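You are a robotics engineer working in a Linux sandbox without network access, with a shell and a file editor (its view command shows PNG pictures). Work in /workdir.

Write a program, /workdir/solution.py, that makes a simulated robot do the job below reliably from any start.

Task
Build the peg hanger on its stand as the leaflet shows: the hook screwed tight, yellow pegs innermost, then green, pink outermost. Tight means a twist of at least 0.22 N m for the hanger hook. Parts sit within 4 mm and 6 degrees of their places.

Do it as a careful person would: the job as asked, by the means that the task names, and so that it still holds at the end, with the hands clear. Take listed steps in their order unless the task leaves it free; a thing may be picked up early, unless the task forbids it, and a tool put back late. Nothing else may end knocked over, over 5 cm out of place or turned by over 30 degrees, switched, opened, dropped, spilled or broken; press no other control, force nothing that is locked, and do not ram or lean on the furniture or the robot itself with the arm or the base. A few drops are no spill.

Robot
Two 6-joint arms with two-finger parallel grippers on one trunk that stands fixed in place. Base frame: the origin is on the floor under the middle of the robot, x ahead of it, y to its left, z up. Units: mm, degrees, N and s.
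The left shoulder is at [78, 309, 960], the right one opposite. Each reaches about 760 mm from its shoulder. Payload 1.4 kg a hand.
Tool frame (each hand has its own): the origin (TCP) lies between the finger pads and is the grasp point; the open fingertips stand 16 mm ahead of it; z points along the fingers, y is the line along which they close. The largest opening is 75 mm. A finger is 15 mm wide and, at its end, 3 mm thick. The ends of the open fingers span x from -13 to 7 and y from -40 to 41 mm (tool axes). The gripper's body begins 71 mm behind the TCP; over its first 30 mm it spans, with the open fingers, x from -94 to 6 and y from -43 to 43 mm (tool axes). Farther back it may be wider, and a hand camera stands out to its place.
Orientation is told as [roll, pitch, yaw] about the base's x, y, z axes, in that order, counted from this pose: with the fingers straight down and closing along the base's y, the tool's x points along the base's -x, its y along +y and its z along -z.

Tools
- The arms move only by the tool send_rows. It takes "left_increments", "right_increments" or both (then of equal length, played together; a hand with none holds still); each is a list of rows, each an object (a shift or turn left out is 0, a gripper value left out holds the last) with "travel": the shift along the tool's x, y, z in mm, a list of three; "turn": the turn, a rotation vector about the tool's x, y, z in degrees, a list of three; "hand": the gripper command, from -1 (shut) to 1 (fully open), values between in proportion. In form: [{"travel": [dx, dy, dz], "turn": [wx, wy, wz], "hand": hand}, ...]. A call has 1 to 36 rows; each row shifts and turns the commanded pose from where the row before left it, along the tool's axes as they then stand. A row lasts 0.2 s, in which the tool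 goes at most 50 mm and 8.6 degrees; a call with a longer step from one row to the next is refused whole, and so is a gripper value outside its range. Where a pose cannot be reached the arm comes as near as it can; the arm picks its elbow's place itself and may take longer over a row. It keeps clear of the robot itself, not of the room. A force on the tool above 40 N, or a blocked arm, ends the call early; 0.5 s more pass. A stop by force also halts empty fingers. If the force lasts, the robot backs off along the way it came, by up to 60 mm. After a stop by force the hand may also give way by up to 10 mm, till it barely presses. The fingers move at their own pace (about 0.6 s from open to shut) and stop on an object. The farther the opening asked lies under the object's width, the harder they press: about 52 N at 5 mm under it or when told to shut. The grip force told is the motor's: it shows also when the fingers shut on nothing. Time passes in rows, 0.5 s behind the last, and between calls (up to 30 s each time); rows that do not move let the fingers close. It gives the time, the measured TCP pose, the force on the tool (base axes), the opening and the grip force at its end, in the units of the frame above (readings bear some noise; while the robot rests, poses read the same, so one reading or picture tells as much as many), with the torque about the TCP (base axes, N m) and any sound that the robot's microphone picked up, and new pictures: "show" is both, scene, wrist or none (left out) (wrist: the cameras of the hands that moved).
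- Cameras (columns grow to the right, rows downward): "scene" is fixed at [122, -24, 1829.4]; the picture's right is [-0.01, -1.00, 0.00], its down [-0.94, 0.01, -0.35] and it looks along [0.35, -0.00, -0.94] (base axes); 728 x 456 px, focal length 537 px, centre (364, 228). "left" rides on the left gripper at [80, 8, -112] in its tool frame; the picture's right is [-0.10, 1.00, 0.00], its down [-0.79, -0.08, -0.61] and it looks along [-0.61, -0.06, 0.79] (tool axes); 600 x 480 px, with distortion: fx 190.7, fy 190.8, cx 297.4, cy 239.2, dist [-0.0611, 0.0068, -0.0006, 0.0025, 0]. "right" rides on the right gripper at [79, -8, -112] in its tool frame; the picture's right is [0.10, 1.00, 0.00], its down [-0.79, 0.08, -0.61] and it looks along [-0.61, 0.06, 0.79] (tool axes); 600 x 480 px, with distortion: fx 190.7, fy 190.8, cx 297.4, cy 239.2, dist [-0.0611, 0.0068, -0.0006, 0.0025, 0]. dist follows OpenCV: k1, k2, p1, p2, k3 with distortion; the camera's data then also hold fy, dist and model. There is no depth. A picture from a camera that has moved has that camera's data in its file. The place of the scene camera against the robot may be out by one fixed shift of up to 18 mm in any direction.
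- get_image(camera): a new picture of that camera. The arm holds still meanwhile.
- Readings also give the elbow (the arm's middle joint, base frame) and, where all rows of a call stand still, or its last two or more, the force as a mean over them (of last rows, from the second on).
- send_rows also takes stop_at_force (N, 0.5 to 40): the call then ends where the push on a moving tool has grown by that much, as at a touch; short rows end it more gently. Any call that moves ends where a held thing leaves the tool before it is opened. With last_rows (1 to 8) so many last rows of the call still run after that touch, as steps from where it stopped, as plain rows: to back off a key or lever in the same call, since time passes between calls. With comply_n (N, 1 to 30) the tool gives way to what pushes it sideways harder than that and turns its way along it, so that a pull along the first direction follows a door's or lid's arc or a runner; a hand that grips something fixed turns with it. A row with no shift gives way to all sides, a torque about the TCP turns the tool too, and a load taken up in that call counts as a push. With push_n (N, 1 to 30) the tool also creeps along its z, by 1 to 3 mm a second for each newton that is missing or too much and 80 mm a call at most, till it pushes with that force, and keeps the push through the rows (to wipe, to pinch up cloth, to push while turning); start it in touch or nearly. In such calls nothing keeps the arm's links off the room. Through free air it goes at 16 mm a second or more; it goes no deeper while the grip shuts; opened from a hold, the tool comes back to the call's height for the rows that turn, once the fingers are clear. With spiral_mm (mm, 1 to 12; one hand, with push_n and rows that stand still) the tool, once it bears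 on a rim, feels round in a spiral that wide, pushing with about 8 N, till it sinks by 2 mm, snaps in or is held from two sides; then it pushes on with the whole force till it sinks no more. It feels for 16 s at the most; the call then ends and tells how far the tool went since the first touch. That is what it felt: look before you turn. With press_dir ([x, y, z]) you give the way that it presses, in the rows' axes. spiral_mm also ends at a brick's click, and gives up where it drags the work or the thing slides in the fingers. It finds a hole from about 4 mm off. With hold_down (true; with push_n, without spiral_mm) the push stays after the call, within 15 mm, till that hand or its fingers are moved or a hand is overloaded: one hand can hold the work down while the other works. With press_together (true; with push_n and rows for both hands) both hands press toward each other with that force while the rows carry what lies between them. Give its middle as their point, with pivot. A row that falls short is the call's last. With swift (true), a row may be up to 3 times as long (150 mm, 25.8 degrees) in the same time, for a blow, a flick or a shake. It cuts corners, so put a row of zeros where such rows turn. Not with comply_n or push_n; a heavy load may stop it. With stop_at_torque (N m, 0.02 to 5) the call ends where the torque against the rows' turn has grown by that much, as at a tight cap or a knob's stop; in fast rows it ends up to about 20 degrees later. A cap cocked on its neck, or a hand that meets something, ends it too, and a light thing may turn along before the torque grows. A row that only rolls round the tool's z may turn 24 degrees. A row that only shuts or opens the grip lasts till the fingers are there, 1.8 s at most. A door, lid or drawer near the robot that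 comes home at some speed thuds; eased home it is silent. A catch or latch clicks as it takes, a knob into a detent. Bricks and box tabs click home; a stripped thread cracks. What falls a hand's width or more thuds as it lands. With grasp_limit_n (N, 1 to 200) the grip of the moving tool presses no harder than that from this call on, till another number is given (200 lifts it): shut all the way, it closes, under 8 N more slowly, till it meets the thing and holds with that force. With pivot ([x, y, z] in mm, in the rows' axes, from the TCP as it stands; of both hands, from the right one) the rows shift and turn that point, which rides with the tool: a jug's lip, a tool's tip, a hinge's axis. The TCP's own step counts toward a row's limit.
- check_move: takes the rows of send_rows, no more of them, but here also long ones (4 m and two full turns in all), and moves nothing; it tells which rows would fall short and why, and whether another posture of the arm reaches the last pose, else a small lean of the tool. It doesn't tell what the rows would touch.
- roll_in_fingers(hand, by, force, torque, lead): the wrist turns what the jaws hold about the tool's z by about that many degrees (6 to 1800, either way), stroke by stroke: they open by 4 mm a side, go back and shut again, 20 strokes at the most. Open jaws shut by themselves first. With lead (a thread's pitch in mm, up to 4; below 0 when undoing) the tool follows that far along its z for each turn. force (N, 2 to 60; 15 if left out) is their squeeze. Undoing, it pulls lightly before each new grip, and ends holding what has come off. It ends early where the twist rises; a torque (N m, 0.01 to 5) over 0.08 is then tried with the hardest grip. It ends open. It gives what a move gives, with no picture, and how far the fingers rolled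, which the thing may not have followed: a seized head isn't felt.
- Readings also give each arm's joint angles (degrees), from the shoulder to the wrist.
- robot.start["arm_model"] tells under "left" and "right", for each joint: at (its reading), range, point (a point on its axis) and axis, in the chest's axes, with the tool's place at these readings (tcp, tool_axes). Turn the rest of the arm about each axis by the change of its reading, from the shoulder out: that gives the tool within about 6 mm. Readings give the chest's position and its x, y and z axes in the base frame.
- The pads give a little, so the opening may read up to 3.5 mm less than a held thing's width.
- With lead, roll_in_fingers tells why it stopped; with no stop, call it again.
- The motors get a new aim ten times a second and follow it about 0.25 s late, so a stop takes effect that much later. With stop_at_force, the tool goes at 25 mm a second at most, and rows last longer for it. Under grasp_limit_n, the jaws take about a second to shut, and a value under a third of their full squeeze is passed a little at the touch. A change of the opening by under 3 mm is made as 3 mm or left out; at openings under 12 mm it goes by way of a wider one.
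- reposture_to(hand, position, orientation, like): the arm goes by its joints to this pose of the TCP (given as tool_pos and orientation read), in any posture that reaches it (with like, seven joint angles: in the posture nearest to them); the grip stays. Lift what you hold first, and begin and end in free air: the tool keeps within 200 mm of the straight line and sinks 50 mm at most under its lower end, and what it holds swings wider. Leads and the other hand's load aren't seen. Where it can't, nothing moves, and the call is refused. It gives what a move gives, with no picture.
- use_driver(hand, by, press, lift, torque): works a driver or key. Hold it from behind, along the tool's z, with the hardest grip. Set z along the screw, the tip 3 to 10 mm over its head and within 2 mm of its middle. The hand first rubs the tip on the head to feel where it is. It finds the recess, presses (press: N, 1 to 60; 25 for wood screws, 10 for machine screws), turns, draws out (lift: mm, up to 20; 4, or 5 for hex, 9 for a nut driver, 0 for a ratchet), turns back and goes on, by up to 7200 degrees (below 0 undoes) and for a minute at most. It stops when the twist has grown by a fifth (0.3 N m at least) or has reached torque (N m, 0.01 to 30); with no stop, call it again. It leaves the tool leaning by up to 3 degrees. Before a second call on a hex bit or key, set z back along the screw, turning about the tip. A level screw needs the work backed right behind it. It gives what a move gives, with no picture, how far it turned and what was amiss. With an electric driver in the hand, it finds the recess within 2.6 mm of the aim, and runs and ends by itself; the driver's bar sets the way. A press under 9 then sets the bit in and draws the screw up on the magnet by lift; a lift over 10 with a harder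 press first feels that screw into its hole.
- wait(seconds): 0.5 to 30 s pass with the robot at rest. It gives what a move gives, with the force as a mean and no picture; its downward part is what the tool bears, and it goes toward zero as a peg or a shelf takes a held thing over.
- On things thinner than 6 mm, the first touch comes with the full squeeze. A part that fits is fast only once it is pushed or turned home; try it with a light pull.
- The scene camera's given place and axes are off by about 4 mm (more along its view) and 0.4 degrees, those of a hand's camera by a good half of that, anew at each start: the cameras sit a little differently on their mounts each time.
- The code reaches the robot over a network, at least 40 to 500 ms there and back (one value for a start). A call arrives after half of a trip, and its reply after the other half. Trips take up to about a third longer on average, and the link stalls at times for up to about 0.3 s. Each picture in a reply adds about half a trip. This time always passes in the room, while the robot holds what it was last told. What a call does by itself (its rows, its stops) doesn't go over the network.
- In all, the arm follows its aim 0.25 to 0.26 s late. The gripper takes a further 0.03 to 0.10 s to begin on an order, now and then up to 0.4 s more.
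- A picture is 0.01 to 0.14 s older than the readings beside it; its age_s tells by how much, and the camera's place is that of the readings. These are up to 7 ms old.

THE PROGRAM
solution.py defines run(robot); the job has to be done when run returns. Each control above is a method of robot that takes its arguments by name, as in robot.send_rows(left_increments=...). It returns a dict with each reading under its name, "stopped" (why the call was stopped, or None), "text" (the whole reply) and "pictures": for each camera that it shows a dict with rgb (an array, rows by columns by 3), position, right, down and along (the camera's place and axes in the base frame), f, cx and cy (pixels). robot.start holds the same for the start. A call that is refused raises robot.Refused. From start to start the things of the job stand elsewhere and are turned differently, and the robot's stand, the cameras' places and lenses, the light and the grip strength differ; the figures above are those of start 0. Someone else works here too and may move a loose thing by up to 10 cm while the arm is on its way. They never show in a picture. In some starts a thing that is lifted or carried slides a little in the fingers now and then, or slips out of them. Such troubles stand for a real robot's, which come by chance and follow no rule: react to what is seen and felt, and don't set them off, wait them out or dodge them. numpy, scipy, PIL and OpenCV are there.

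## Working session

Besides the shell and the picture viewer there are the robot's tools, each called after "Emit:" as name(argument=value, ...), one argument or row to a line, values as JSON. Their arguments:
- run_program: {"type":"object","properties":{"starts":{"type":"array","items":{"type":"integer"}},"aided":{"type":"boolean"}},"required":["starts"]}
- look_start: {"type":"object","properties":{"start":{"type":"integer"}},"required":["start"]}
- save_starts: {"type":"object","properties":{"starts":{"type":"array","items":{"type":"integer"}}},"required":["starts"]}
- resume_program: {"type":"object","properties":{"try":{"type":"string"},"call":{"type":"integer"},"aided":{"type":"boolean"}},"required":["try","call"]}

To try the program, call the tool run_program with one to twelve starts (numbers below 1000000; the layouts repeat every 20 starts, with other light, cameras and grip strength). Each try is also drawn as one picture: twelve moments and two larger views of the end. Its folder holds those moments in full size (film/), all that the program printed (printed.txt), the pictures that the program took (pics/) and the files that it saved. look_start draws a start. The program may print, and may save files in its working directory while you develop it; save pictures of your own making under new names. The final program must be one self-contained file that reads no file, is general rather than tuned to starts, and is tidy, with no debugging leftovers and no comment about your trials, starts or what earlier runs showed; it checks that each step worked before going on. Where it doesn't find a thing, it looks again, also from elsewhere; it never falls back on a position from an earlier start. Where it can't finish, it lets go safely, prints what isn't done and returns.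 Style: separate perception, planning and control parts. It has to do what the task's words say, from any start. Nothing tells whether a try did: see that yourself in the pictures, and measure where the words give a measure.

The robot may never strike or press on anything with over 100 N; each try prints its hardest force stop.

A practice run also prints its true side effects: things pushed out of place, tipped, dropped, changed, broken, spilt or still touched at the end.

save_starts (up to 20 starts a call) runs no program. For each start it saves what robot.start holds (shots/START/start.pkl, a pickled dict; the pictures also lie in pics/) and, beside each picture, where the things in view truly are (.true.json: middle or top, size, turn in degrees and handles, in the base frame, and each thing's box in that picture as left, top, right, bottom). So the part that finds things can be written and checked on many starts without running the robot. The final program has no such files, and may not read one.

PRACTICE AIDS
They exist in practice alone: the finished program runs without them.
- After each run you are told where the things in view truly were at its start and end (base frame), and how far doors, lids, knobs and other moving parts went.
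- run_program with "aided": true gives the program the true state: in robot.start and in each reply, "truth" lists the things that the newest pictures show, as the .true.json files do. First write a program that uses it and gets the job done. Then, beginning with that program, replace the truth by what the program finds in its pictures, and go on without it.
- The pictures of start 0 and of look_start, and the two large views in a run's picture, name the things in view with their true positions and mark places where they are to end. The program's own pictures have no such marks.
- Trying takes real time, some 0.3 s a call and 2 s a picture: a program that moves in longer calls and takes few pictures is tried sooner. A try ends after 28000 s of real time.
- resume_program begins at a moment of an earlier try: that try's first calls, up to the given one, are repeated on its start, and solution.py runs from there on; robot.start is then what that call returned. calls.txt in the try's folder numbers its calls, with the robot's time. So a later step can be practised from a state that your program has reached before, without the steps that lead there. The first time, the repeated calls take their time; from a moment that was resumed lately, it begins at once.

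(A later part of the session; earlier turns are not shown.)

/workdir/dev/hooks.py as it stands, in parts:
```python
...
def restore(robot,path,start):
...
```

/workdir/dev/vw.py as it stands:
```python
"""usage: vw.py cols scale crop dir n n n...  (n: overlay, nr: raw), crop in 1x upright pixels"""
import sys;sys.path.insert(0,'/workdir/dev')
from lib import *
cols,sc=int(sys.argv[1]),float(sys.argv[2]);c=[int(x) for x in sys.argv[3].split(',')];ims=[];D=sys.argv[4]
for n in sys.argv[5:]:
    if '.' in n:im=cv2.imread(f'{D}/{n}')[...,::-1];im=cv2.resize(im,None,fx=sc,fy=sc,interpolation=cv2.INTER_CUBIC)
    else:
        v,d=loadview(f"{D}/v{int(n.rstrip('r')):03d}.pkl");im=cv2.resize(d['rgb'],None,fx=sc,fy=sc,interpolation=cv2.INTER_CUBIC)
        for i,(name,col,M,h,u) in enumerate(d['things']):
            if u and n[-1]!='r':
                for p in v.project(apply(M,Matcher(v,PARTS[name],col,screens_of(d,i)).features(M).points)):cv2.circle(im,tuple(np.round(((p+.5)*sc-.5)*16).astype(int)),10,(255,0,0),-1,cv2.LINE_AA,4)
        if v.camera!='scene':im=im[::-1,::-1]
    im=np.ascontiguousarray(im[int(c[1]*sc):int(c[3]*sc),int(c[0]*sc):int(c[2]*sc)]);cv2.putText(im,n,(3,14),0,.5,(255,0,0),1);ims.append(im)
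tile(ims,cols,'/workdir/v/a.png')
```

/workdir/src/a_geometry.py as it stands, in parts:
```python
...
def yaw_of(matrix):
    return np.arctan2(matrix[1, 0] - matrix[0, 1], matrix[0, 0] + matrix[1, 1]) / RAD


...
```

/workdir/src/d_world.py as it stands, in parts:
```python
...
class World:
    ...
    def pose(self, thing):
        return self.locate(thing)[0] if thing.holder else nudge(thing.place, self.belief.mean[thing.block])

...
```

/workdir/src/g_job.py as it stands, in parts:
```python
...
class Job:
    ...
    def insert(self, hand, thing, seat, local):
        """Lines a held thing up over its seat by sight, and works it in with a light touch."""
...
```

Emit:
run_program(
  starts=[40,41,42,43,44,45],
)

```text
start 40: the program ran to its end; ended at 2183 s after 805 calls; force stops 1, the hardest at 40 N; side effects: none; picture: runs/025_start40/film.png
truly, at the start (base frame, mm): hanger hub middle [551.0, 158.0, 765.0], turned -94.0 degrees; hanger arm middle [414.0, 295.0, 761.0], turned -74.0 degrees; hanger arm middle [462.0, 308.0, 761.0], turned -74.0 degrees; hanger arm middle [510.0, 322.0, 761.0], turned -74.0 degrees; hanger arm middle [558.0, 336.0, 761.0], turned -74.0 degrees; hanging peg middle [510.0, -369.0, 797.0], turned -90.0 degrees; hanging peg middle [460.0, -231.0, 797.0], turned -90.0 degrees; hanging peg middle [460.0, -369.0, 797.0], turned -90.0 degrees; hanging peg middle [560.0, -369.0, 797.0], turned -90.0 degrees; hanging peg middle [460.0, -323.0, 797.0], turned -90.0 degrees; hanging peg middle [510.0, -277.0, 797.0], turned -90.0 degrees; hanging peg middle [560.0, -231.0, 797.0], turned -90.0 degrees; hanging peg middle [510.0, -231.0, 797.0], turned -90.0 degrees; hanging peg middle [560.0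, -277.0, 797.0], turned -90.0 degrees; hanging peg middle [560.0, -323.0, 797.0], turned -90.0 degrees; hanging peg middle [460.0, -277.0, 797.0], turned -90.0 degrees
truly, at the end (base frame, mm): hanger hub middle [535.0, 0.0, 850.0], turned -133.0 degrees; hanger arm middle [595.0, 64.0, 848.0], turned 47.0 degrees; hanger arm middle [475.0, -65.0, 848.0], turned -133.0 degrees; hanger arm middle [598.0, -61.0, 848.0], turned -44.0 degrees; hanger arm middle [470.0, 59.0, 848.0], turned 138.0 degrees; hanging peg middle [485.0, 46.0, 830.0], turned -57.0 degrees; hanging peg middle [582.0, 50.0, 830.0], turned -90.0 degrees; hanging peg middle [488.0, -50.0, 830.0], turned -150.0 degrees; hanging peg middle [584.0, -48.0, 830.0], turned -90.0 degrees; hanging peg middle [455.0, 73.0, 830.0], turned -27.0 degrees; hanging peg middle [613.0, -75.0, 830.0], turned -119.0 degrees; hanging peg middle [461.0, -80.0, 830.0], turned -117.0 degrees; hanging peg middle [609.0, 79.0, 830.0], turned -104.0 degrees; hanging peg middle [434.0, -109.0, 830.0], turned -136.0 degrees; hanging peg middle [642.0, -103.0, 830.0], turned -71.0 degrees; hanging peg middle [636.0, 108.0, 830.0], turned -103.0 degrees
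Setback: the yellow peg is not where it was
Setback: the green peg is not where it was
Setback: the green peg has moved
Setback: the green peg is not where it was
Setback: the green peg is not where it was
Setback: the green peg has moved
Setback: the green peg is not where it was
Setback: the green peg is not where it was
Setback: stopped in row 9 (left hand): the force on the tool passed its limit at 40 N (the readings are from after the stop); the commanded pose is now the measured one

start 41: the program ran to its end; ended at 122 s after 45 calls; force stops 0; side effects: none; picture: runs/025_start41/film.png
truly, at the start (base frame, mm): hanger hub middle [725.0, 240.0, 765.0], turned -89.0 degrees; hanger arm middle [396.0, 242.0, 761.0], turned -86.0 degrees; hanger arm middle [446.0, 246.0, 761.0], turned -86.0 degrees; hanger arm middle [496.0, 250.0, 761.0], turned -86.0 degrees; hanger arm middle [545.0, 254.0, 761.0], turned -86.0 degrees; hanging peg middle [510.0, -369.0, 797.0], turned -90.0 degrees; hanging peg middle [460.0, -231.0, 797.0], turned -90.0 degrees; hanging peg middle [460.0, -369.0, 797.0], turned -90.0 degrees; hanging peg middle [560.0, -369.0, 797.0], turned -90.0 degrees; hanging peg middle [460.0, -323.0, 797.0], turned -90.0 degrees; hanging peg middle [510.0, -277.0, 797.0], turned -90.0 degrees; hanging peg middle [560.0, -231.0, 797.0], turned -90.0 degrees; hanging peg middle [510.0, -231.0, 797.0], turned -90.0 degrees; hanging peg middle [560.0, -277.0, 797.0], turned -90.0 degrees; hanging peg middle [560.0, -323.0, 797.0], turned -90.0 degrees; hanging peg middle [460.0, -277.0, 797.0], turned -90.0 degrees
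truly, at the end (base frame, mm): hanger hub middle [678.0, 175.0, 766.0], turned -97.0 degrees; hanger arm middle [396.0, 242.0, 761.0], turned -86.0 degrees; hanger arm middle [446.0, 246.0, 761.0], turned -86.0 degrees; hanger arm middle [496.0, 250.0, 761.0], turned -86.0 degrees; hanger arm middle [545.0, 254.0, 761.0], turned -86.0 degrees; hanging peg middle [510.0, -369.0, 797.0], turned -90.0 degrees; hanging peg middle [460.0, -231.0, 797.0], turned -90.0 degrees; hanging peg middle [460.0, -369.0, 797.0], turned -90.0 degrees; hanging peg middle [560.0, -369.0, 797.0], turned -90.0 degrees; hanging peg middle [460.0, -323.0, 797.0], turned -90.0 degrees; hanging peg middle [510.0, -277.0, 797.0], turned -90.0 degrees; hanging peg middle [560.0, -231.0, 797.0], turned -90.0 degrees; hanging peg middle [510.0, -231.0, 797.0], turned -90.0 degrees; hanging peg middle [560.0, -277.0, 797.0], turned -90.0 degrees; hanging peg middle [560.0, -323.0, 797.0], turned -90.0 degrees; hanging peg middle [460.0, -277.0, 797.0], turned -90.0 degrees
Setback: the white hub has moved
Setback: stopped in row 5 (left hand): the held thing left the tool; the commanded pose is now the measured one
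Setback: no way to bring the white hub to its place
Setback: no way to bring the white hub to its place
Setback: no way to bring the white hub to its place
Setback: no way to bring the white hub to its place
Setback: no way to bring the white hub to its place
Setback: no way to bring the white hub to its place
Setback: no way to bring the white hub to its place
Setback: no way to bring the white hub to its place
Setback: no way to bring the white hub to its place
Setback: no way to bring the white hub to its place
Setback: no way to bring the white hub to its place
Setback: no way to bring the white hub to its place
Setback: no way to bring the white hub to its place
Not done: put the hub on the stand
Not done: put the arms into the hub
Not done: check the arms
Not done: put the hook on the hub
Not done: screw the hook tight
Not done: hang the yellow pegs
Not done: hang the green pegs
Not done: hang the pink pegs
Not done: check the hanger

start 42: the program ran to its end; ended at 1331 s after 467 calls; force stops 0; side effects: none; picture: runs/025_start42/film.png
truly, at the start (base frame, mm): hanger hub middle [744.0, 202.0, 765.0], turned -117.0 degrees; hanger arm middle [415.0, 226.0, 761.0], turned -90.0 degrees; hanger arm middle [465.0, 226.0, 761.0], turned -90.0 degrees; hanger arm middle [515.0, 226.0, 761.0], turned -90.0 degrees; hanger arm middle [565.0, 226.0, 761.0], turned -90.0 degrees; hanging peg middle [510.0, -369.0, 797.0], turned -90.0 degrees; hanging peg middle [460.0, -231.0, 797.0], turned -90.0 degrees; hanging peg middle [460.0, -369.0, 797.0], turned -90.0 degrees; hanging peg middle [560.0, -369.0, 797.0], turned -90.0 degrees; hanging peg middle [460.0, -323.0, 797.0], turned -90.0 degrees; hanging peg middle [510.0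, -277.0, 797.0], turned -90.0 degrees; hanging peg middle [560.0, -231.0, 797.0], turned -90.0 degrees; hanging peg middle [510.0, -231.0, 797.0], turned -90.0 degrees; hanging peg middle [560.0, -277.0, 797.0], turned -90.0 degrees; hanging peg middle [560.0, -323.0, 797.0], turned -90.0 degrees; hanging peg middle [460.0, -277.0, 797.0], turned -90.0 degrees
truly, at the end (base frame, mm): hanger hub middle [535.0, 0.0, 850.0], turned -135.0 degrees; hanger arm middle [598.0, 61.0, 848.0], turned 44.0 degrees; hanger arm middle [473.0, 63.0, 848.0], turned 135.0 degrees; hanger arm middle [597.0, -62.0, 848.0], turned -45.0 degrees; hanger arm middle [472.0, -61.0, 848.0], turned -136.0 degrees; hanging peg middle [510.0, -369.0, 797.0], turned -90.0 degrees; hanging peg middle [460.0, -231.0, 797.0], turned -90.0 degrees; hanging peg middle [460.0, -369.0, 797.0], turned -90.0 degrees; hanging peg middle [560.0, -369.0, 797.0], turned -90.0 degrees; hanging peg middle [460.0, -323.0, 797.0], turned -90.0 degrees; hanging peg middle [510.0, -277.0, 797.0], turned -90.0 degrees; hanging peg middle [560.0, -231.0, 797.0], turned -90.0 degrees; hanging peg middle [510.0, -231.0, 797.0], turned -90.0 degrees; hanging peg middle [560.0, -277.0, 797.0], turned -90.0 degrees; hanging peg middle [560.0, -323.0, 797.0], turned -90.0 degrees; hanging peg middle [460.0, -277.0, 797.0], turned -90.0 degrees
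Setback: the blue arm has moved
Setback: the blue arm is not where it was
Setback: the blue arm is no longer in its place
Setback: the arm does not reach that far
Setback: the arm does not reach that far
Setback: the arm does not reach that far
Setback: the arm does not reach that far
Setback: the arm does not reach that far
Setback: the arm does not reach that far
Setback: the arm does not reach that far
Setback: the arm does not reach that far
Setback: the arm does not reach that far
Setback: the arm does not reach that far
Setback: the arm does not reach that far
Setback: the arm does not reach that far
Setback: the arm does not reach that far
Setback: the arm does not reach that far
Setback: the arm does not reach that far
Setback: the arm does not reach that far
Setback: the arm does not reach that far
Setback: the arm does not reach that far
Setback: the arm does not reach that far
Setback: the arm does not reach that far
Setback: the arm does not reach that far
Setback: the arm does not reach that far
Setback: the arm does not reach that far
Setback: the arm does not reach that far
Setback: the arm does not reach that far
Setback: the arm does not reach that far
Setback: the arm does not reach that far
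Setback: the arm does not reach that far
Setback: the arm does not reach that far
Setback: the arm does not reach that far
Setback: the arm does not reach that far
Setback: the arm does not reach that far
Setback: the arm does not reach that far
Setback: the arm does not reach that far
Setback: the arm does not reach that far
Not done: hang the yellow pegs
Not done: hang the green pegs
Not done: hang the pink pegs
Not done: check the hanger

start 43: the program ran to its end; ended at 596 s after 243 calls; force stops 0; side effects: none; picture: runs/025_start43/film.png
truly, at the start (base frame, mm): hanger hub middle [666.0, 200.0, 765.0], turned -71.0 degrees; hanger arm middle [395.0, 251.0, 761.0], turned -81.0 degrees; hanger arm middle [444.0, 259.0, 761.0], turned -81.0 degrees; hanger arm middle [494.0, 266.0, 761.0], turned -81.0 degrees; hanger arm middle [543.0, 274.0, 761.0], turned -81.0 degrees; hanging peg middle [510.0, -369.0, 797.0], turned -90.0 degrees; hanging peg middle [460.0, -231.0, 797.0], turned -90.0 degrees; hanging peg middle [460.0, -369.0, 797.0], turned -90.0 degrees; hanging peg middle [560.0, -369.0, 797.0], turned -90.0 degrees; hanging peg middle [460.0, -323.0, 797.0], turned -90.0 degrees; hanging peg middle [510.0, -277.0, 797.0], turned -90.0 degrees; hanging peg middle [560.0, -231.0, 797.0], turned -90.0 degrees; hanging peg middle [510.0, -231.0, 797.0], turned -90.0 degrees; hanging peg middle [560.0, -277.0, 797.0], turned -90.0 degrees; hanging peg middle [560.0, -323.0, 797.0], turned -90.0 degrees; hanging peg middle [460.0, -277.0, 797.0], turned -90.0 degrees
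truly, at the end (base frame, mm): hanger hub middle [535.0, 0.0, 850.0], turned -135.0 degrees; hanger arm middle [473.0, 63.0, 846.0], turned 135.0 degrees; hanger arm middle [598.0, 62.0, 846.0], turned 45.0 degrees; hanger arm middle [597.0, -62.0, 846.0], turned -45.0 degrees; hanger arm middle [473.0, -61.0, 846.0], turned -135.0 degrees; hanging peg middle [510.0, -369.0, 797.0], turned -90.0 degrees; hanging peg middle [460.0, -231.0, 797.0], turned -90.0 degrees; hanging peg middle [460.0, -369.0, 797.0], turned -90.0 degrees; hanging peg middle [560.0, -369.0, 797.0], turned -90.0 degrees; hanging peg middle [460.0, -323.0, 797.0], turned -90.0 degrees; hanging peg middle [510.0, -277.0, 797.0], turned -90.0 degrees; hanging peg middle [560.0, -231.0, 797.0], turned -90.0 degrees; hanging peg middle [510.0, -231.0, 797.0], turned -90.0 degrees; hanging peg middle [560.0, -277.0, 797.0], turned -90.0 degrees; hanging peg middle [560.0, -323.0, 797.0], turned -90.0 degrees; hanging peg middle [460.0, -277.0, 797.0], turned -90.0 degrees
Setback: the blue arm does not go in
Setback: no way to bring the white hook to its place
Setback: no way to bring the white hook to its place
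Setback: no way to bring the white hook to its place
Setback: no way to bring the white hook to its place
Setback: no way to bring the white hook to its place
Setback: no way to bring the white hook to its place
Setback: no way to bring the white hook to its place
Setback: no way to bring the white hook to its place
Setback: no way to bring the white hook to its place
Setback: no way to bring the white hook to its place
Setback: no way to bring the white hook to its place
Setback: no way to bring the white hook to its place
Setback: no way to bring the white hook to its place
Setback: no way to bring the white hook to its place
Setback: no way to bring the white hook to its place
Not done: put the hook on the hub
Not done: screw the hook tight
Not done: hang the yellow pegs
Not done: hang the green pegs
Not done: hang the pink pegs

start 44: the program ran to its end; ended at 1430 s after 604 calls; force stops 0; side effects: none; picture: runs/025_start44/film.png
truly, at the start (base frame, mm): hanger hub middle [689.0, 192.0, 765.0], turned -118.0 degrees; hanger arm middle [410.0, 333.0, 761.0], turned -123.0 degrees; hanger arm middle [452.0, 305.0, 761.0], turned -123.0 degrees; hanger arm middle [494.0, 278.0, 761.0], turned -123.0 degrees; hanger arm middle [535.0, 251.0, 761.0], turned -123.0 degrees; hanging peg middle [510.0, -369.0, 797.0], turned -90.0 degrees; hanging peg middle [460.0, -231.0, 797.0], turned -90.0 degrees; hanging peg middle [460.0, -369.0, 797.0], turned -90.0 degrees; hanging peg middle [560.0, -369.0, 797.0], turned -90.0 degrees; hanging peg middle [460.0, -323.0, 797.0], turned -90.0 degrees; hanging peg middle [510.0, -277.0, 797.0], turned -90.0 degrees; hanging peg middle [560.0, -231.0, 797.0], turned -90.0 degrees; hanging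 peg middle [510.0, -231.0, 797.0], turned -90.0 degrees; hanging peg middle [560.0, -277.0, 797.0], turned -90.0 degrees; hanging peg middle [560.0, -323.0, 797.0], turned -90.0 degrees; hanging peg middle [460.0, -277.0, 797.0], turned -90.0 degrees
truly, at the end (base frame, mm): hanger hub middle [535.0, 0.0, 850.0], turned -135.0 degrees; hanger arm middle [597.0, -62.0, 846.0], turned -45.0 degrees; hanger arm middle [589.0, 94.0, 746.0], turned 11.0 degrees; hanger arm middle [610.0, 81.0, 766.0], turned 55.0 degrees; hanger arm middle [472.0, 62.0, 846.0], turned 135.0 degrees; hanging peg middle [510.0, -369.0, 797.0], turned -90.0 degrees; hanging peg middle [460.0, -231.0, 797.0], turned -90.0 degrees; hanging peg middle [460.0, -369.0, 797.0], turned -90.0 degrees; hanging peg middle [560.0, -369.0, 797.0], turned -90.0 degrees; hanging peg middle [460.0, -323.0, 797.0], turned -90.0 degrees; hanging peg middle [510.0, -277.0, 797.0], turned -90.0 degrees; hanging peg middle [560.0, -231.0, 797.0], turned -90.0 degrees; hanging peg middle [510.0, -231.0, 797.0], turned -90.0 degrees; hanging peg middle [560.0, -277.0, 797.0], turned -90.0 degrees; hanging peg middle [560.0, -323.0, 797.0], turned -90.0 degrees; hanging peg middle [460.0, -277.0, 797.0], turned -90.0 degrees
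Setback: the blue arm does not go in
Setback: the blue arm does not go in
Setback: the blue arm does not go in
Setback: the blue arm does not go in
Setback: the blue arm does not go in
Setback: the blue arm did not stay where it was put
Setback: the blue arm does not go in
Setback: the blue arm does not go in
Setback: the blue arm does not go in
Setback: the blue arm did not stay where it was put
Setback: no way to bring the blue arm to its place
Setback: no way to bring the blue arm to its place
Setback: no way to bring the blue arm to its place
Setback: no way to bring the blue arm to its place
Setback: no way to bring the blue arm to its place
Setback: no way to bring the blue arm to its place
Not done: put the arms into the hub
Not done: put the hook on the hub
Not done: screw the hook tight
Not done: hang the yellow pegs
Not done: hang the green pegs
Not done: hang the pink pegs

start 45: the program ran to its end; ended at 2095 s after 752 calls; force stops 1, the hardest at 40 N; side effects: none; picture: runs/025_start45/film.png
truly, at the start (base frame, mm): hanger hub middle [651.0, 237.0, 765.0], turned -115.0 degrees; hanger arm middle [398.0, 186.0, 761.0], turned -54.0 degrees; hanger arm middle [438.0, 216.0, 761.0], turned -54.0 degrees; hanger arm middle [479.0, 245.0, 761.0], turned -54.0 degrees; hanger arm middle [519.0, 275.0, 761.0], turned -54.0 degrees; hanging peg middle [510.0, -369.0, 797.0], turned -90.0 degrees; hanging peg middle [460.0, -231.0, 797.0], turned -90.0 degrees; hanging peg middle [460.0, -369.0, 797.0], turned -90.0 degrees; hanging peg middle [560.0, -369.0, 797.0], turned -90.0 degrees; hanging peg middle [460.0, -323.0, 797.0], turned -90.0 degrees; hanging peg middle [510.0, -277.0, 797.0], turned -90.0 degrees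; hanging peg middle [560.0, -231.0, 797.0], turned -90.0 degrees; hanging peg middle [510.0, -231.0, 797.0], turned -90.0 degrees; hanging peg middle [560.0, -277.0, 797.0], turned -90.0 degrees; hanging peg middle [560.0, -323.0, 797.0], turned -90.0 degrees; hanging peg middle [460.0, -277.0, 797.0], turned -90.0 degrees
truly, at the end (base frame, mm): hanger hub middle [535.0, 0.0, 850.0], turned -134.0 degrees; hanger arm middle [473.0, -62.0, 848.0], turned -135.0 degrees; hanger arm middle [596.0, 63.0, 848.0], turned 46.0 degrees; hanger arm middle [471.0, 61.0, 848.0], turned 136.0 degrees; hanger arm middle [597.0, -62.0, 848.0], turned -45.0 degrees; hanging peg middle [583.0, -48.0, 830.0], turned -86.0 degrees; hanging peg middle [583.0, 49.0, 830.0], turned -90.0 degrees; hanging peg middle [487.0, -48.0, 830.0], turned -45.0 degrees; hanging peg middle [486.0, 47.0, 830.0], turned -63.0 degrees; hanging peg middle [457.0, 75.0, 830.0], turned -29.0 degrees; hanging peg middle [459.0, -77.0, 830.0], turned -118.0 degrees; hanging peg middle [611.0, -76.0, 830.0], turned -29.0 degrees; hanging peg middle [611.0, 77.0, 830.0], turned -137.0 degrees; hanging peg middle [428.0, 102.0, 830.0], turned -45.0 degrees; hanging peg middle [430.0, -106.0, 830.0], turned -151.0 degrees; hanging peg middle [638.0, 106.0, 830.0], turned -76.0 degrees
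Setback: the blue arm is not where it was
Setback: the yellow peg is not where it was
Setback: the green peg is not where it was
Setback: the green peg is not where it was
Setback: stopped in row 9 (left hand): the force on the tool passed its limit at 40 N (the readings are from after the stop); the commanded pose is now the measured one
```

```bash
cd /workdir; L(){ grep -v -e '   see' -e miss -e DUMP runs/$1/log.txt | cut -c1-170 | uniq -f1; }; L 025_start41 | head -30; echo; L 025_start43 | tail -42; echo; L 025_start42 | tail -22; tail -3 runs/025_start40/log.txt
```

```text
[13] JUDGE green peg [-0.21  0.   -0.01] 0.22 True
[13] JUDGE pink peg [-0.2   0.09 -0.  ] 0.08 True
[13] JUDGE pink peg [-0.27 -0.06 -0.01] 0.42 True
[13] JUDGE yellow peg [-0.29 -0.02 -0.  ] 0.37 True
[13] JUDGE green peg [-0.27 -0.08 -0.02] 0.32 True
[13] JUDGE green peg [-0.15 -0.15 -0.01] 0.39 True
[13] JUDGE pink peg [-0.14 -0.11 -0.01] 0.42 True
[13] JUDGE yellow peg [0.13 0.13 0.01] 0.15 True
[13] JUDGE yellow peg [-0.04 -0.14 -0.  ] 0.30 True
[13] JUDGE pink peg [-0.24 -0.12 -0.01] 0.37 True
[13] JUDGE green peg [-0.32  0.25  0.  ] 0.23 True
[13] JUDGE yellow peg [-0.1   0.08  0.  ] 0.27 True
[62] STAND [530.54   6.3  739.92] 46.25
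[66] STAND [530.46   6.44 739.92] 44.70
[66] PLAN white hub left -2.81 52 [717.93 248.17 739.96] [530.86   6.42 825.42] True [ 0.45 -0.46 -0.77]
[72] pick [ 22.92  -0.46 -50.17  -0.1   -0.28   0.6 ] [ 1.52  0.65  0.05 -0.01  0.13  0.5 ]
[83] pick [ 5.11 -0.51 -5.69  0.19  0.93 -0.02] [9.98 1.17 2.33 0.07 0.17 0.5 ]
[83] SETBACK the white hub has moved
[88] PLAN white hub left -3.16 52 [727.84 249.41 742.27] [531.81   6.8  825.46] True [ 0.45 -0.46 -0.77]
[91] pick [ 15.71  -0.14 -51.54  -0.15   0.17  -0.14] [-4.06 -0.81 -3.26 -0.07  0.27 -0.11]
[102] pick [ 0.67  0.27  2.23 -0.14 -0.09  0.03] [-4.92 -0.68 -2.87 -0.09  0.45 -0.15]
[105] pick [-1.03 -0.2  -0.35  0.01 -0.02  0.31] [-5.24 -0.59 -2.73 -0.01  0.5   0.  ]
[107] shut 51.70 52
[110] grip [ 2.28  0.26  0.2   0.03  0.35 -0.01]
[112] TEXT left ['stopped in row 5 (left hand): the held thing left the tool; the commanded pose is now the measured one']
[112] SETBACK stopped in row 5 (left hand): the held thing left the tool; the commanded pose is now the measured one
[112] FIND ['white hub']
[121] SETBACK no way to bring the white hub to its place
[121] END

[345] pick [-0.01  1.1   0.73 -0.04 -0.23 -0.01] [-0.01  0.13  0.06  0.03  0.01  0.02]
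[347] shut 28.70 29.80
[350] grip [ 0.24 -0.28 -0.64 -0.25 -1.49 -0.1 ]
[370] PLACED blue arm [ 1.74 -1.38  0.78  0.32 -0.42 -0.21]
[370] PLAN blue arm right -1.51 19.70 [441.74 -41.38 760.25] [612.44  57.42 861.69] True [ 0.46  0.45 -0.77]
[391] pick [  6.08  -8.39 -39.5   -0.49   0.14   0.28] [ 0.07  0.04  0.05 -0.25  0.16  0.01]
[401] pick [ 0.64  0.97  2.74  0.12 -0.13  0.01] [-0.43  0.38  0.83 -0.21  0.39  0.03]
[411] pick [ 1.12  1.3   1.27  0.41 -0.52  0.17] [-0.67  0.44  1.1  -0.18  0.49  0.02]
[413] shut 19.10 19.70
[416] grip [ 0.26  0.15 -1.4  -1.1   0.06 -0.41]
[430] hover [-0.49 -0.53 27.62] [-0.24  0.61 -0.  ]
[434] sink 0 [-2.15  0.48 10.89] [-0.3   0.99  0.08] [ 0.24 -0.25 -0.34 -0.35  0.   -0.25]
[437] sink 0 [-1.34  0.28  1.93] [ 0.49 -0.07  0.04] [ 0.9  -0.18 -1.81 -1.27  0.44 -0.5 ]
[444] PLACED blue arm [-1.03  0.98  0.08 -1.11  1.59  0.64]
[444] JUDGE blue arm [-0.57 -0.57  2.1 ] 1.63 True
[444] PLAN blue arm left -4.76 29.80 [557.94 271.51 776.1 ] [360.    80.   759.48] False [-0.05 -0.2  -0.98]
[462] pick [  1.66  -7.95 -37.61  -0.29  -0.42  -0.07] [-0.05 -0.02 -0.    0.   -0.02  0.01]
[467] pick [ 2.02  0.22  0.46 -0.37 -0.46 -0.  ] [-0.07 -0.01 -0.01 -0.01 -0.03  0.01]
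[469] shut 28.70 29.80
[472] grip [ 0.16  0.36 -0.09 -0.32  0.85 -0.69]
[493] PLACED blue arm [ 1.3  -1.83  1.14  0.04 -0.38  0.1 ]
[493] PLAN blue arm right -1.24 19.70 [361.3   78.17 760.61] [485.77 -63.97 862.36] True [ 0.3   0.29 -0.91]
[511] pick [  3.75  11.83 -37.19   0.32  -0.11  -0.03] [-0.11  0.03  0.13 -0.06  0.04 -0.1 ]
[519] pick [-0.96 -0.56  0.78  0.28 -0.04 -0.08] [-0.11  0.04  0.11 -0.01  0.13 -0.12]
[521] shut 19.10 19.70
[524] grip [-0.42  0.03 -0.9   1.58 -0.68  0.49]
[537] hover [ 1.38 -0.34 25.68] [-0.48  0.48  0.03]
[541] sink 0 [ 0.94 -0.27  9.75] [-0.63  0.62  0.23] [-0.25  0.15 -0.15  0.07 -0.03 -0.18]
[544] sink 0 [0.31 0.23 1.45] [-0.38  0.51 -0.18] [-0.05  0.02 -0.32  0.06 -0.18  0.03]
[552] PLACED blue arm [-1.26 -1.33 -0.79  2.11 -1.28  0.12]
[552] JUDGE blue arm [-1.11 -0.97  2.4 ] 2.17 True
[583] INSPECT white hub [True, True, True, True]
[583] INSPECT blue arm [True, True, True, True]
[583] JUDGE blue arm [-0.07 -0.67  1.38] 2.50 True
[583] INSPECT blue arm [True, True, True, True]
[583] JUDGE blue arm [0.28 0.12 1.38] 1.78 True
[583] INSPECT blue arm [True, True, True, True]
[583] JUDGE blue arm [-0.54  0.39  1.36] 2.17 True
[583] INSPECT blue arm [True, True, True, True]
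[583] JUDGE blue arm [-0.54 -0.25  1.31] 2.55 True
[583] SETBACK no way to bring the white hook to its place
[596] END

[1186] shut 43.80 44
[1195] stroke 89.87 [-0.18, -0.1, 0.07] [-4.9, 0.8, -0.8]
[1205] hook 1991.31 [-0.01 -0.06 38.84] [ 1.08 -2.84  2.98 -0.95 -0.03  0.09] 44.04
[1209] hook 1991.31 [-0.01 -0.08 38.73] [ 0.15 -0.37  0.38 -0.58  0.41  0.36] 43.96
[1212] shut 6.90 7.50
[1221] stroke 89.50 [-0.11, -0.04, 0.06] [-4.1, -0.1, 0.3]
[1232] hook 2080.81 [ 0.01 -0.05 38.04] [ 0.82 -2.04  2.7  -0.89  0.08  0.26] 44.67
[1235] hook 2080.81 [ 0.01 -0.08 38.04] [ 0.02 -1.29  2.04 -0.89  0.25  0.3 ] 44.66
[1238] shut 43.80 44
[1247] TEXT left ['stopped in row 30 (left hand): the torque grew by the amount asked; the commanded pose is now the measured one']
[1250] pull -0.01 43.80
[1252] pull 0.14 43.80
[1255] pull 0.19 43.80
[1257] pull 0.18 43.80
[1260] pull 0.24 43.80
[1262] pull 0.29 43.80
[1265] pull 0.38 43.80
[1267] pull 0.42 43.80
[1270] pull 0.53 43.80
[1270] stroke 96.26 [-0.03, -0.16, 0.53] [-5.3, 0.1, -0.7]
[1274] SETBACK the arm does not reach that far
[1331] END
[2174] JUDGE pink peg [-0.36 -0.1   0.26] 0.49 True
[2183]   miss left [ 0.19 -1.63 -0.83 -0.45 -0.29  0.1 ] [-0.54  0.22 -0.96] [-55.   5.  95.  80.  90.   0.]
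[2183] END
```

```bash
cd /workdir; grep '   see' runs/025_start41/log.txt | tail -8 | cut -c1-200; n=$(ls runs/025_start41/v*.pkl | wc -l); python dev/vw.py 1 2 0,0,728,456 runs/025_start41 $n; cat > dev/st.py <<'E'
"""usage: st.py run [dump glob]  -> J restored"""
import sys,os,glob;sys.path.insert(0,'/workdir/dev')
os.chdir('/tmp')
import hooks
from hooks import *
class R:
    Refused=Exception
def load(run,pat='d*'):
    D=f'/workdir/runs/{run}';f=sorted(glob.glob(f'{D}/{pat}.pkl'))[-1];print(f)
    R.start=pickle.load(open(D+'/start.pkl','rb'))
    return restore(R,f,D+'/start.pkl')
E
python - <<'E'
import sys;sys.path.insert(0,'/workdir/dev')
from st import *
J=load('025_start41');W=J.world;print(W.pose(J.hub),W.pose(J.hook)[:3,3])
J=load('025_start43');W=J.world;print(W.pose(J.hook),yaw_of(W.pose(J.hook)),W.pose(J.rails)[:3,3])
E
```

```text
   see #8 | stand 0.90/1.0 0.8 X0
   see #9 | hub 0.86/1.0 2.3 X3 | hook 0.78/1.0 1.3 X5
   see #10 | hub 0.74/1.0 8.8 X32 | hook 0.75/1.0 8.7 X37
   see #11 | hub 0.82/1.0 8.5 X19 | hook 0.79/1.0 2.9 X5
   see #12 | hub 0.77/1.0 3.0 X4 | hook 0.78/1.0 1.1 X1
   see #13 | hub 0.76/1.0 1.4 X3 | hook 0.79/1.0 0.9 X2
   see #14 | hub 0.90/0.8 0.6 X0
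   see #15 | hub 0.01/1.0 0.6 X1 | hub 0.03/1.0 1.4 X2
/workdir/runs/025_start41/d0045_put_the_hub_on_the_stand_9.pkl
[[  0.     0.11   0.99 648.99]
 [  0.     0.99  -0.11 186.12]
 [ -1.     0.     0.   766.  ]
 [  0.     0.     0.     1.  ]] [682.78 380.36 739.72]
/workdir/runs/025_start43/d0242_put_the_hook_on_the_hub_9.pkl
[[  0.48   0.88  -0.   767.67]
 [ -0.88   0.48   0.   306.95]
 [  0.     0.     1.   739.55]
 [  0.     0.     0.     1.  ]] -61.38720516988564 [483.78 260.89 740.13]
```

View /workdir/v/a.png

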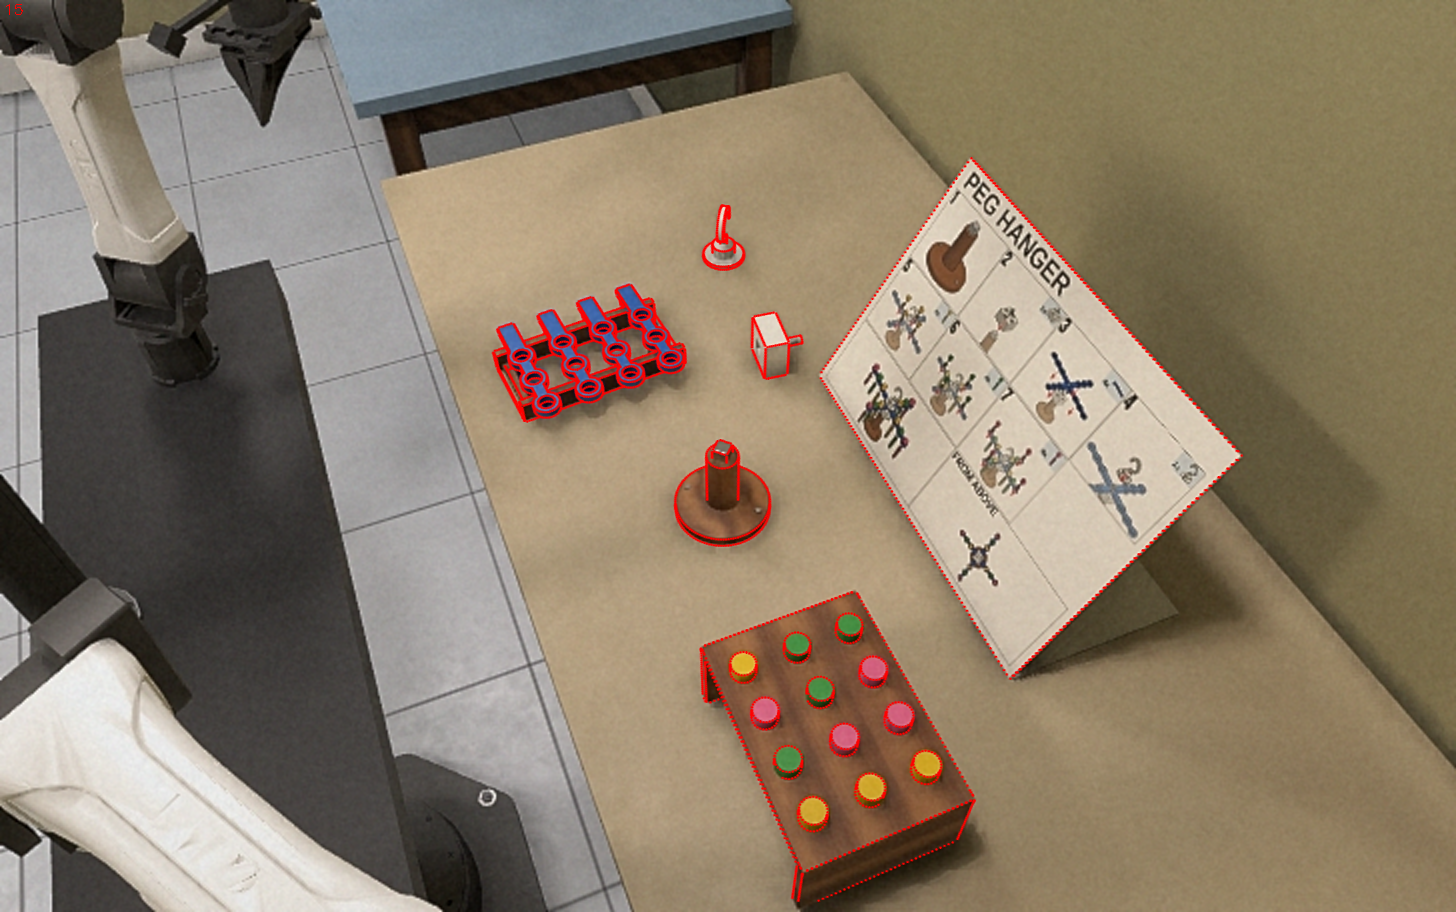

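```bash
cd /workdir; L(){ grep -v -e '   see' -e miss -e DUMP -e 'JUDGE.*peg' runs/$1/log.txt | cut -c1-150 | uniq -f1; }; L 025_start44 | awk 'NR>8' | head -150
```

```text
[95] grip [-3.01  2.82 -1.4   0.12 -0.26  0.68]
[95] PLAN white hub left -2.65 9.60 [678.54 194.55 779.2 ] [544.     2.36 825.37] True [ 0.68 -0.18 -0.71]
[108] hover [-0.23  2.45 17.28] [0.6  1.11 0.13]
[115] hover [-0.8   1.58 20.  ] [ 0.58  0.96 -0.15]
[119] sink 0 [-0.09  0.22  7.16] [ 0.19  0.77 -0.13] [ 0.04 -0.04  0.    0.02  0.04  0.02]
[122] sink 0 [-0.35  0.22 -0.23] [ 0.42  0.83 -0.03] [ 0.01 -0.01  0.    0.02  0.05  0.01]
[130] PLACED white hub [-0.09 -0.32 -0.59  0.51  0.17  0.57]
[130] JUDGE white hub [-0.1  -0.46 -0.6 ] 0.48 True
[130] PLAN blue arm left -5.10 29.80 [417.36 334.16 776.19] [440.    40.   759.48] False [ 0.02  0.02 -1.  ]
[137] pick [ -4.3   -2.45 -40.15  -0.04  -0.     0.19] [-0.74 -0.25  0.04 -0.04 -0.03  0.06]
[142] pick [-1.3   1.36  1.79  0.28 -0.07  0.22] [-0.97 -0.21  0.03 -0.05 -0.    0.08]
[149] pick [ 0.62  0.72  1.75  0.32 -0.39  0.26] [-1.11 -0.16  0.03 -0.1  -0.01  0.09]
[151] shut 28.80 29.80
[154] grip [ 1.06  0.14 -1.66 -0.4  -0.54 -0.35]
[178] PLACED blue arm [ 3.48 -0.59  0.65  0.14  0.46  0.01]
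[178] PLAN blue arm left -1.47 19.70 [443.48  39.41 760.13] [605.98 -59.74 861.72] True [ 0.45 -0.46 -0.77]
[187] pick [  9.97   5.69 -38.43  -0.3   -0.83  -0.05] [ 0.15 -0.3  -0.38 -0.08 -0.4  -0.03]
[192] pick [ 0.6  -0.6  -0.44 -0.35 -0.64  0.17] [ 0.1  -0.36 -0.11 -0.22 -0.55  0.  ]
[194] shut 19.20 19.70
[198] grip [-0.14 -0.28  0.1   0.6   0.13  0.35]
[212] hover [-0.38  1.78 27.04] [0.82 0.52 0.04]
[216] hover [-1.14  0.17 26.94] [0.37 0.9  0.04]
[220] sink 0 [-2.7  -0.15 11.12] [0.44 0.76 0.01] [ 0.12  0.17  0.07 -0.08  0.04  0.08]
[223] sink 0 [-1.6  -0.03  1.37] [-0.82 -0.23 -0.04] [ 0.62 -0.32 -1.25  0.79  0.5   0.2 ]
[231] PLACED blue arm [ 0.83 -0.26 -5.96  5.13  4.17  0.18]
[231] JUDGE blue arm [-1.39  1.43  3.06] 2.68 True
[231] PLAN blue arm left -2.16 29.80 [542.26 253.03 776.01] [483.18  62.15 868.12] True [ 0.25 -0.26 -0.93]
[239] pick [  6.76   8.76 -37.31   0.01  -0.82   0.21] [-0.47  0.25 -0.02 -0.05  0.01 -0.02]
[247] pick [ 1.28  0.89  1.2   0.18 -0.49  0.08] [-0.55  0.35 -0.08 -0.02  0.05 -0.02]
[249] shut 28.80 29.80
[252] grip [ 1.33  0.11 -0.53 -0.04 -0.48 -0.33]
[267] hover [ 2.38 -0.   29.21] [ 0.06  0.18 -0.21]
[271] hover [ 1.77 -1.12 26.48] [0.06 0.38 0.06]
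[277] hover [-0.35  0.91 26.68] [-0.1   0.32 -0.17]
[281] sink 0 [ 0.73  0.1  13.18] [-0.05  1.08 -0.01] [-0.56 -0.4  -0.4   0.35 -0.68  0.07]
[285] sink 0 [ 1.23 -0.1   1.17] [1.46 0.99 0.29] [-1.74  1.42 -5.21 -2.11 -2.61 -0.12]
[293] PLACED blue arm [-3.33  3.22 -6.32 -4.09 -4.18  0.08]
[293] JUDGE blue arm [-1.    0.83  2.37] 1.78 True
[293] PLAN blue arm left -5.09 29.80 [457.8  307.13 776.1 ] [360.   -40.   759.48] False [-0.   -0.14 -0.99]
[300] pick [ -0.15   1.25 -37.91   0.21  -0.29   0.29] [-0.08  0.05  0.01 -0.02 -0.    0.01]
[311] pick [-1.01 -0.75 -1.36  0.09 -0.31  0.1 ] [-0.11  0.1  -0.01 -0.03  0.04  0.02]
[314] shut 28.80 29.80
[317] grip [-1.05  0.07  1.49 -0.38 -0.09  0.08]
[341] PLACED blue arm [ 0.46  1.56  0.46  0.41  0.08 -0.31]
[341] PLAN blue arm right -1.66 19.70 [360.46 -38.44 759.93] [605.68  64.9  860.84] True [ 0.45  0.45 -0.77]
[359] pick [ -1.37  12.29 -37.52  -0.03   0.15  -0.13] [-0.31  1.11  1.05 -0.02  0.24 -0.01]
[364] pick [-0.12  2.01  1.84  0.14 -0.08  0.08] [-0.05  1.15  1.25 -0.08  0.27  0.03]
[368] pick [-0.6   1.6   2.06  0.14 -0.14  0.02] [ 0.04  1.15  1.28 -0.1   0.36  0.04]
[371] pick [ 1.4   1.04  1.72  0.11 -0.58  0.02] [ 0.07  1.17  1.3  -0.09  0.28  0.04]
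[373] shut 19.20 19.70
[377] grip [-0.66 -0.31 -2.    0.41  0.16  0.54]
[391] hover [-0.42 -0.47 28.33] [-0.53  0.35  0.02]
[395] sink 0 [-1.25  0.55  9.36] [-0.12  0.56  0.03] [-0.23  0.24 -0.46 -0.37  0.14  0.07]
[399] sink 0 [ 0.29  1.71 12.29] [-1.47  4.67  0.09] [ 0.42 -0.31 -1.07 -0.8   0.29 -0.52]
[403] sink 1 [ 4.07  1.28 16.08] [-1.91  1.72  0.99] [-0.17 -0.07 -0.73 -0.9  -0.08 -0.24]
[406] sink 2 [ 4.15  1.26 13.24] [-0.46  1.    0.44] [ 0.05 -0.29 -0.93 -0.93  0.05 -0.4 ]
[409] sink 2 [ 4.33  1.22 13.26] [ 0.73 -0.15  0.72] [-0.38 -0.47 -0.1  -0.91 -0.7  -0.51]
[412] sink 3 [ 4.24  1.2  13.06] [0.47 0.45 0.76] [-0.55 -0.93  0.81 -0.55 -1.18 -0.71]
[415] sink 4 [ 3.9   0.88 10.13] [ 0.97 -0.63  0.35] [-0.2  -0.32 -0.68 -1.15 -0.46 -0.58]
[418] sink 4 [ 3.84  0.88 10.33] [ 0.83 -0.69  0.41] [-0.06 -0.48 -0.65 -1.16 -0.52 -0.76]
[421] sink 5 [4.53 1.16 9.6 ] [ 0.67 -0.57  0.59] [ 0.6  -1.38 -0.06 -0.9  -0.8  -1.5 ]
[421] SETBACK the blue arm does not go in
[425] PLAN blue arm right -6.29 19.90 [609.62  71.82 893.71] [ 560.   -520.    759.48] False [ 0.68 -0.02 -0.74]
[448] PLACED blue arm [ 0.84 -6.01 -0.57 -0.03  0.15 -0.56]
[448] PLAN blue arm right -1.69 19.70 [ 560.84 -526.01  758.9 ] [606.87  65.51 861.1 ] True [ 0.46  0.44 -0.77]
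[452] pick [ 11.24   0.53 -39.06  -0.31  -0.11   0.15] [ 0.06  0.57 -0.23 -0.07 -0.08  0.04]
[457] pick [-0.6  -0.35  0.37 -0.13  0.23  0.07] [-0.41  0.56  0.39 -0.06  0.16  0.07]
[459] shut 19.20 19.70
[463] grip [ 1.08 -0.63 -0.58 -0.36 -0.59  0.28]
[480] hover [ 1.08  0.18 28.54] [-0.26 -0.07  0.01]
[484] sink 0 [-0.32  0.92 15.62] [-2.9   2.98 -0.41] [-0.07  0.05 -0.25 -0.17  0.03  0.05]
[488] sink 0 [ 1.29  1.04 11.15] [ 0.62  0.05 -0.11] [-0.37  0.28 -0.02 -0.22 -0.21  0.2 ]
[491] sink 0 [ 2.74  1.44 17.75] [-1.21  2.36  1.47] [-0.45  0.19  0.28 -0.29 -0.54  0.14]
[494] sink 1 [ 4.07  1.23 15.64] [ 1.69 -1.6   0.85] [ 0.31 -0.15 -0.5  -0.56 -0.18 -0.32]
[497] sink 1 [ 4.14  1.18 13.87] [ 0.47 -0.02  0.64] [ 0.38 -0.03 -0.86 -0.61  0.06 -0.26]
[500] sink 2 [ 4.03  1.25 12.38] [0.09 0.38 0.63] [ 0.99 -0.94 -0.69 -0.55 -0.08 -0.99]
[503] sink 3 [ 3.93  0.93 11.72] [ 0.61 -0.6  -0.28] [ 0.65 -0.7  -0.6  -0.5  -0.15 -0.76]
[506] sink 4 [ 3.96  1.17 12.12] [ 0.5  -0.2   0.23] [ 0.91 -0.81 -0.9  -0.55  0.05 -0.9 ]
[509] sink 5 [ 3.73  1.08 11.76] [ 0.81 -0.64  0.28] [ 0.8  -0.84 -0.76 -0.54 -0.09 -0.9 ]
[509] SETBACK the blue arm does not go in
[513] PLAN blue arm right -6.89 19.90 [610.16  71.59 895.62] [ 560.   -520.    759.48] False [ 0.67 -0.01 -0.74]
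[537] PLACED blue arm [ 1.99 -6.47 -0.84 -0.16  0.16  0.45]
[537] PLAN blue arm right -1.70 19.70 [ 561.99 -526.47  758.64] [608.13  65.44 858.64] True [ 0.5   0.47 -0.73]
[541] pick [ 12.23  -1.61 -38.17  -0.33   0.04  -0.21] [-0.33 -0.07  0.03 -0.05  0.02  0.01]
[545] pick [-0.54 -0.33  0.75 -0.07 -0.21 -0.02] [-0.56  0.07  0.33  0.03  0.04  0.07]
[548] shut 19.20 19.70
[551] grip [ 0.3  -1.24 -0.66  0.71  0.26  0.05]
[569] hover [-1.41 -0.24 26.1 ] [0.13 0.27 0.3 ]
[573] sink 0 [-1.24  0.38 11.84] [-0.49  0.93  1.05] [ 1.13 -1.15  0.27  0.12 -0.15 -1.03]
[577] sink 0 [-0.57  0.27 10.83] [0.28 0.4  1.2 ] [ 2.09 -1.95  0.3  -0.05 -0.37 -1.99]
[580] sink 1 [-0.59  0.4  10.41] [0.43 0.64 0.83] [ 2.42 -2.2   0.35 -0.03 -0.41 -2.28]
[582] sink 2 [ 4.88  1.49 20.18] [ 2.   -1.77  1.44] [ 2.99 -3.24  1.41  0.43 -0.83 -3.04]
[586] sink 3 [ 5.58  1.71 18.34] [ 2.66 -1.92  2.21] [ 3.75 -3.97  1.5   0.28 -0.98 -3.86]
[590] sink 4 [ 5.11  1.64 15.06] [ 2.27 -1.41  0.97] [ 3.67 -3.2   0.36 -0.19 -0.47 -3.5 ]
[592] sink 4 [7.59 4.42 9.93] [ 0.76 -0.64 -2.97] [ 3.16 -2.91  0.79  0.08 -0.62 -3.13]
[596] sink 4 [8.75 4.69 9.73] [ 0.55 -1.2  -2.93] [ 0.74 -0.55  1.18  0.31 -0.74 -0.93]
[599] sink 5 [10.37  5.67  9.5 ] [ 1.16 -0.39 -2.93] [-2.67  2.14  2.6   0.83 -1.49  1.72]
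[599] SETBACK the blue arm does not go in
[603] PLAN blue arm right -6.14 20.20 [617.88  75.02 895.14] [ 560.   -520.    759.48] False [ 0.67  0.07 -0.74]
[628] PLACED blue arm [ 2.46 -6.64  0.02 -0.12  0.26 -3.71]
[628] PLAN blue arm right -1.72 19.70 [ 562.46 -526.64  759.5 ] [604.04  69.39 860.9 ] True [ 0.44  0.46 -0.77]
[631] pick [  9.88   1.96 -38.77  -0.21   0.25  -0.01] [-0.55  2.76 -1.3   0.44  0.07  0.07]
[639] pick [-0.96 -2.85  0.16 -0.24  0.27 -0.54] [-1.44  2.2  -0.89  0.58  0.3  -0.06]
[642] pick [-1.33 -0.46  0.81 -0.44  0.21 -0.23] [-1.66  2.07 -0.71  0.53  0.4  -0.06]
[645] shut 19.20 19.70
[648] grip [ 1.56 -0.95 -1.05  1.11 -0.5   0.86]
[662] hover [-1.87  0.1  28.02] [0.07 0.08 0.13]
[669] hover [-1.14  1.01 24.12] [-0.32  0.49 -0.02]
[673] sink 0 [-1.16  1.46 19.49] [-1.82  4.35  0.01] [ 0.14  0.04 -0.49 -0.33  0.05 -0.13]
[677] sink 0 [ 0.22  1.46 12.65] [-0.95  1.19  0.54] [-0.14 -0.04 -0.13 -0.24 -0.21 -0.1 ]
[681] sink 0 [ 2.69  1.19 15.68] [-1.21  1.03  1.04] [-0.07  0.05 -0.33 -0.27 -0.09 -0.05]
[684] sink 1 [ 3.89  1.52 14.86] [0.89 0.6  0.15] [-0.02 -0.36  0.33 -0.13 -0.54 -0.34]
[687] sink 2 [ 4.27  1.48 13.85] [ 1.58 -0.82  0.44] [ 0.18 -0.52 -0.03 -0.32 -0.43 -0.54]
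[690] sink 3 [ 4.22  1.25 13.92] [ 1.67 -0.96  0.19] [ 0.2  -0.25 -0.47 -0.46 -0.2  -0.41]
[693] sink 4 [ 2.73  1.06 10.3 ] [-0.2   0.23  0.58] [ 0.29 -0.26 -0.44 -0.38 -0.17 -0.44]
[696] sink 4 [ 2.51  1.1  10.37] [ 0.56 -0.11  0.36] [ 0.54 -0.62 -0.15 -0.19 -0.26 -0.69]
[699] sink 5 [ 2.54  1.14 10.35] [ 0.87 -0.74  0.48] [ 0.68 -0.97 -0.12 -0.24 -0.35 -0.95]
[699] SETBACK the blue arm does not go in
[703] PLAN blue arm right -6.50 19.90 [607.57  73.95 899.04] [ 560.   -520.    759.48] False [ 0.67 -0.01 -0.75]
[727] PLACED blue arm [ 6.2  -4.25 -1.72  0.38  0.29  0.29]
[727] PLAN blue arm right -1.70 19.70 [ 566.2  -524.25  757.76] [607.26  66.86 858.2 ] True [ 0.49  0.47 -0.73]
[731] pick [ 13.58  -2.01 -37.48  -0.58   0.12  -0.1 ] [-0.39 -0.23 -0.04 -0.21  0.07 -0.02]
[738] pick [ 0.08 -0.97  1.36 -0.44 -0.01 -0.06] [-0.76 -0.39  0.18 -0.28  0.17  0.05]
[741] shut 19.20 19.70
[744] grip [-0.51 -1.12 -1.24  1.85  0.09  0.85]
[762] hover [ 0.5  -1.41 24.78] [0.36 0.42 0.16]
[766] sink 0 [ 2.94 -3.05 21.28] [ 0.69 -0.81  0.46] [ 0.45 -0.43 -0.04 -0.07 -0.05 -0.45]
[769] sink 0 [ 1.8  -1.08 20.65] [ 2.37 -1.86  0.5 ] [ 1.34  0.14 -2.86 -1.62  1.03 -0.68]
[772] sink 1 [ 2.65 -1.7  21.17] [ 0.47 -0.76 -0.13] [ 1.17  0.23 -2.31 -1.35  0.85 -0.52]
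[779] hover [ 1.45 -1.72 27.53] [-1.4   1.07 -0.26]
[786] hover [-1.9   0.96 26.78] [0.09 0.46 0.14]
[789] hover [-0.61 -0.42 27.12] [ 0.05  0.34 -0.03]
[793] sink 0 [ 3.48  1.98 17.47] [ 2.71 -0.72  2.2 ] [-0.86  0.    1.2   0.57 -0.54  0.4 ]
[797] sink 0 [ 3.82  1.47 15.44] [ 0.93 -0.85  2.31] [-1.13  0.56  0.66  0.24 -0.4   0.7 ]
[801] sink 0 [ 4.38  1.68 12.33] [ 1.14 -0.43  2.09] [ 0.26 -1.02  1.2   0.43 -0.66 -0.64]
[804] sink 0 [ 4.16  1.51 11.19] [ 0.89 -0.68  1.7 ] [ 0.96 -2.1   1.98  0.71 -1.02 -1.49]
[807] sink 1 [ 4.26  1.51 10.11] [ 1.08 -0.78  1.11] [ 1.42 -2.57  2.16  0.9  -0.97 -1.87]
[810] sink 2 [3.99 1.53 9.81] [ 1.41 -0.86  0.85] [ 1.71 -2.65  1.81  0.78 -0.75 -2.03]
[813] sink 3 [3.67 1.51 9.76] [ 1.61 -0.77  0.95] [ 1.91 -2.65  1.39  0.62 -0.51 -2.12]
[816] sink 4 [3.03 1.98 8.4 ] [2.83 0.74 1.63] [ 2.75 -2.84  0.09 -0.09 -0.09 -2.68]
[820] sink 5 [2.85 2.13 8.66] [ 1.3  -0.45  0.71] [ 2.98 -3.04 -0.2  -0.28 -0.02 -2.88]
[820] SETBACK the blue arm does not go in
[824] PLAN blue arm right -6.33 19.90 [610.5   74.3  896.84] [ 560.   -520.    759.48] False [ 0.66 -0.03 -0.75]
[848] PLACED blue arm [-3.   -5.76 -1.84  0.36  0.32 -2.95]
[848] PLAN blue arm right -1.69 19.70 [ 557.   -525.76  757.63] [609.76  64.99 857.64] True [ 0.5   0.45 -0.74]
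[851] pick [ 13.46   0.45 -36.89  -0.86  -0.18  -0.23] [-0.45  0.53 -0.21 -0.38 -0.01 -0.03]
[859] pick [-1.19 -2.19  1.77 -0.72 -0.1  -0.36] [-1.13  0.26  0.01 -0.49  0.07 -0.05]
[862] pick [-1.38  1.59  1.39 -0.34  0.08 -0.25] [-1.59  0.54  0.24 -0.62  0.2   0.  ]
[865] shut 18.90 19.70
[868] grip [ 2.33 -0.71 -1.71 -0.19 -0.4   0.25]
```

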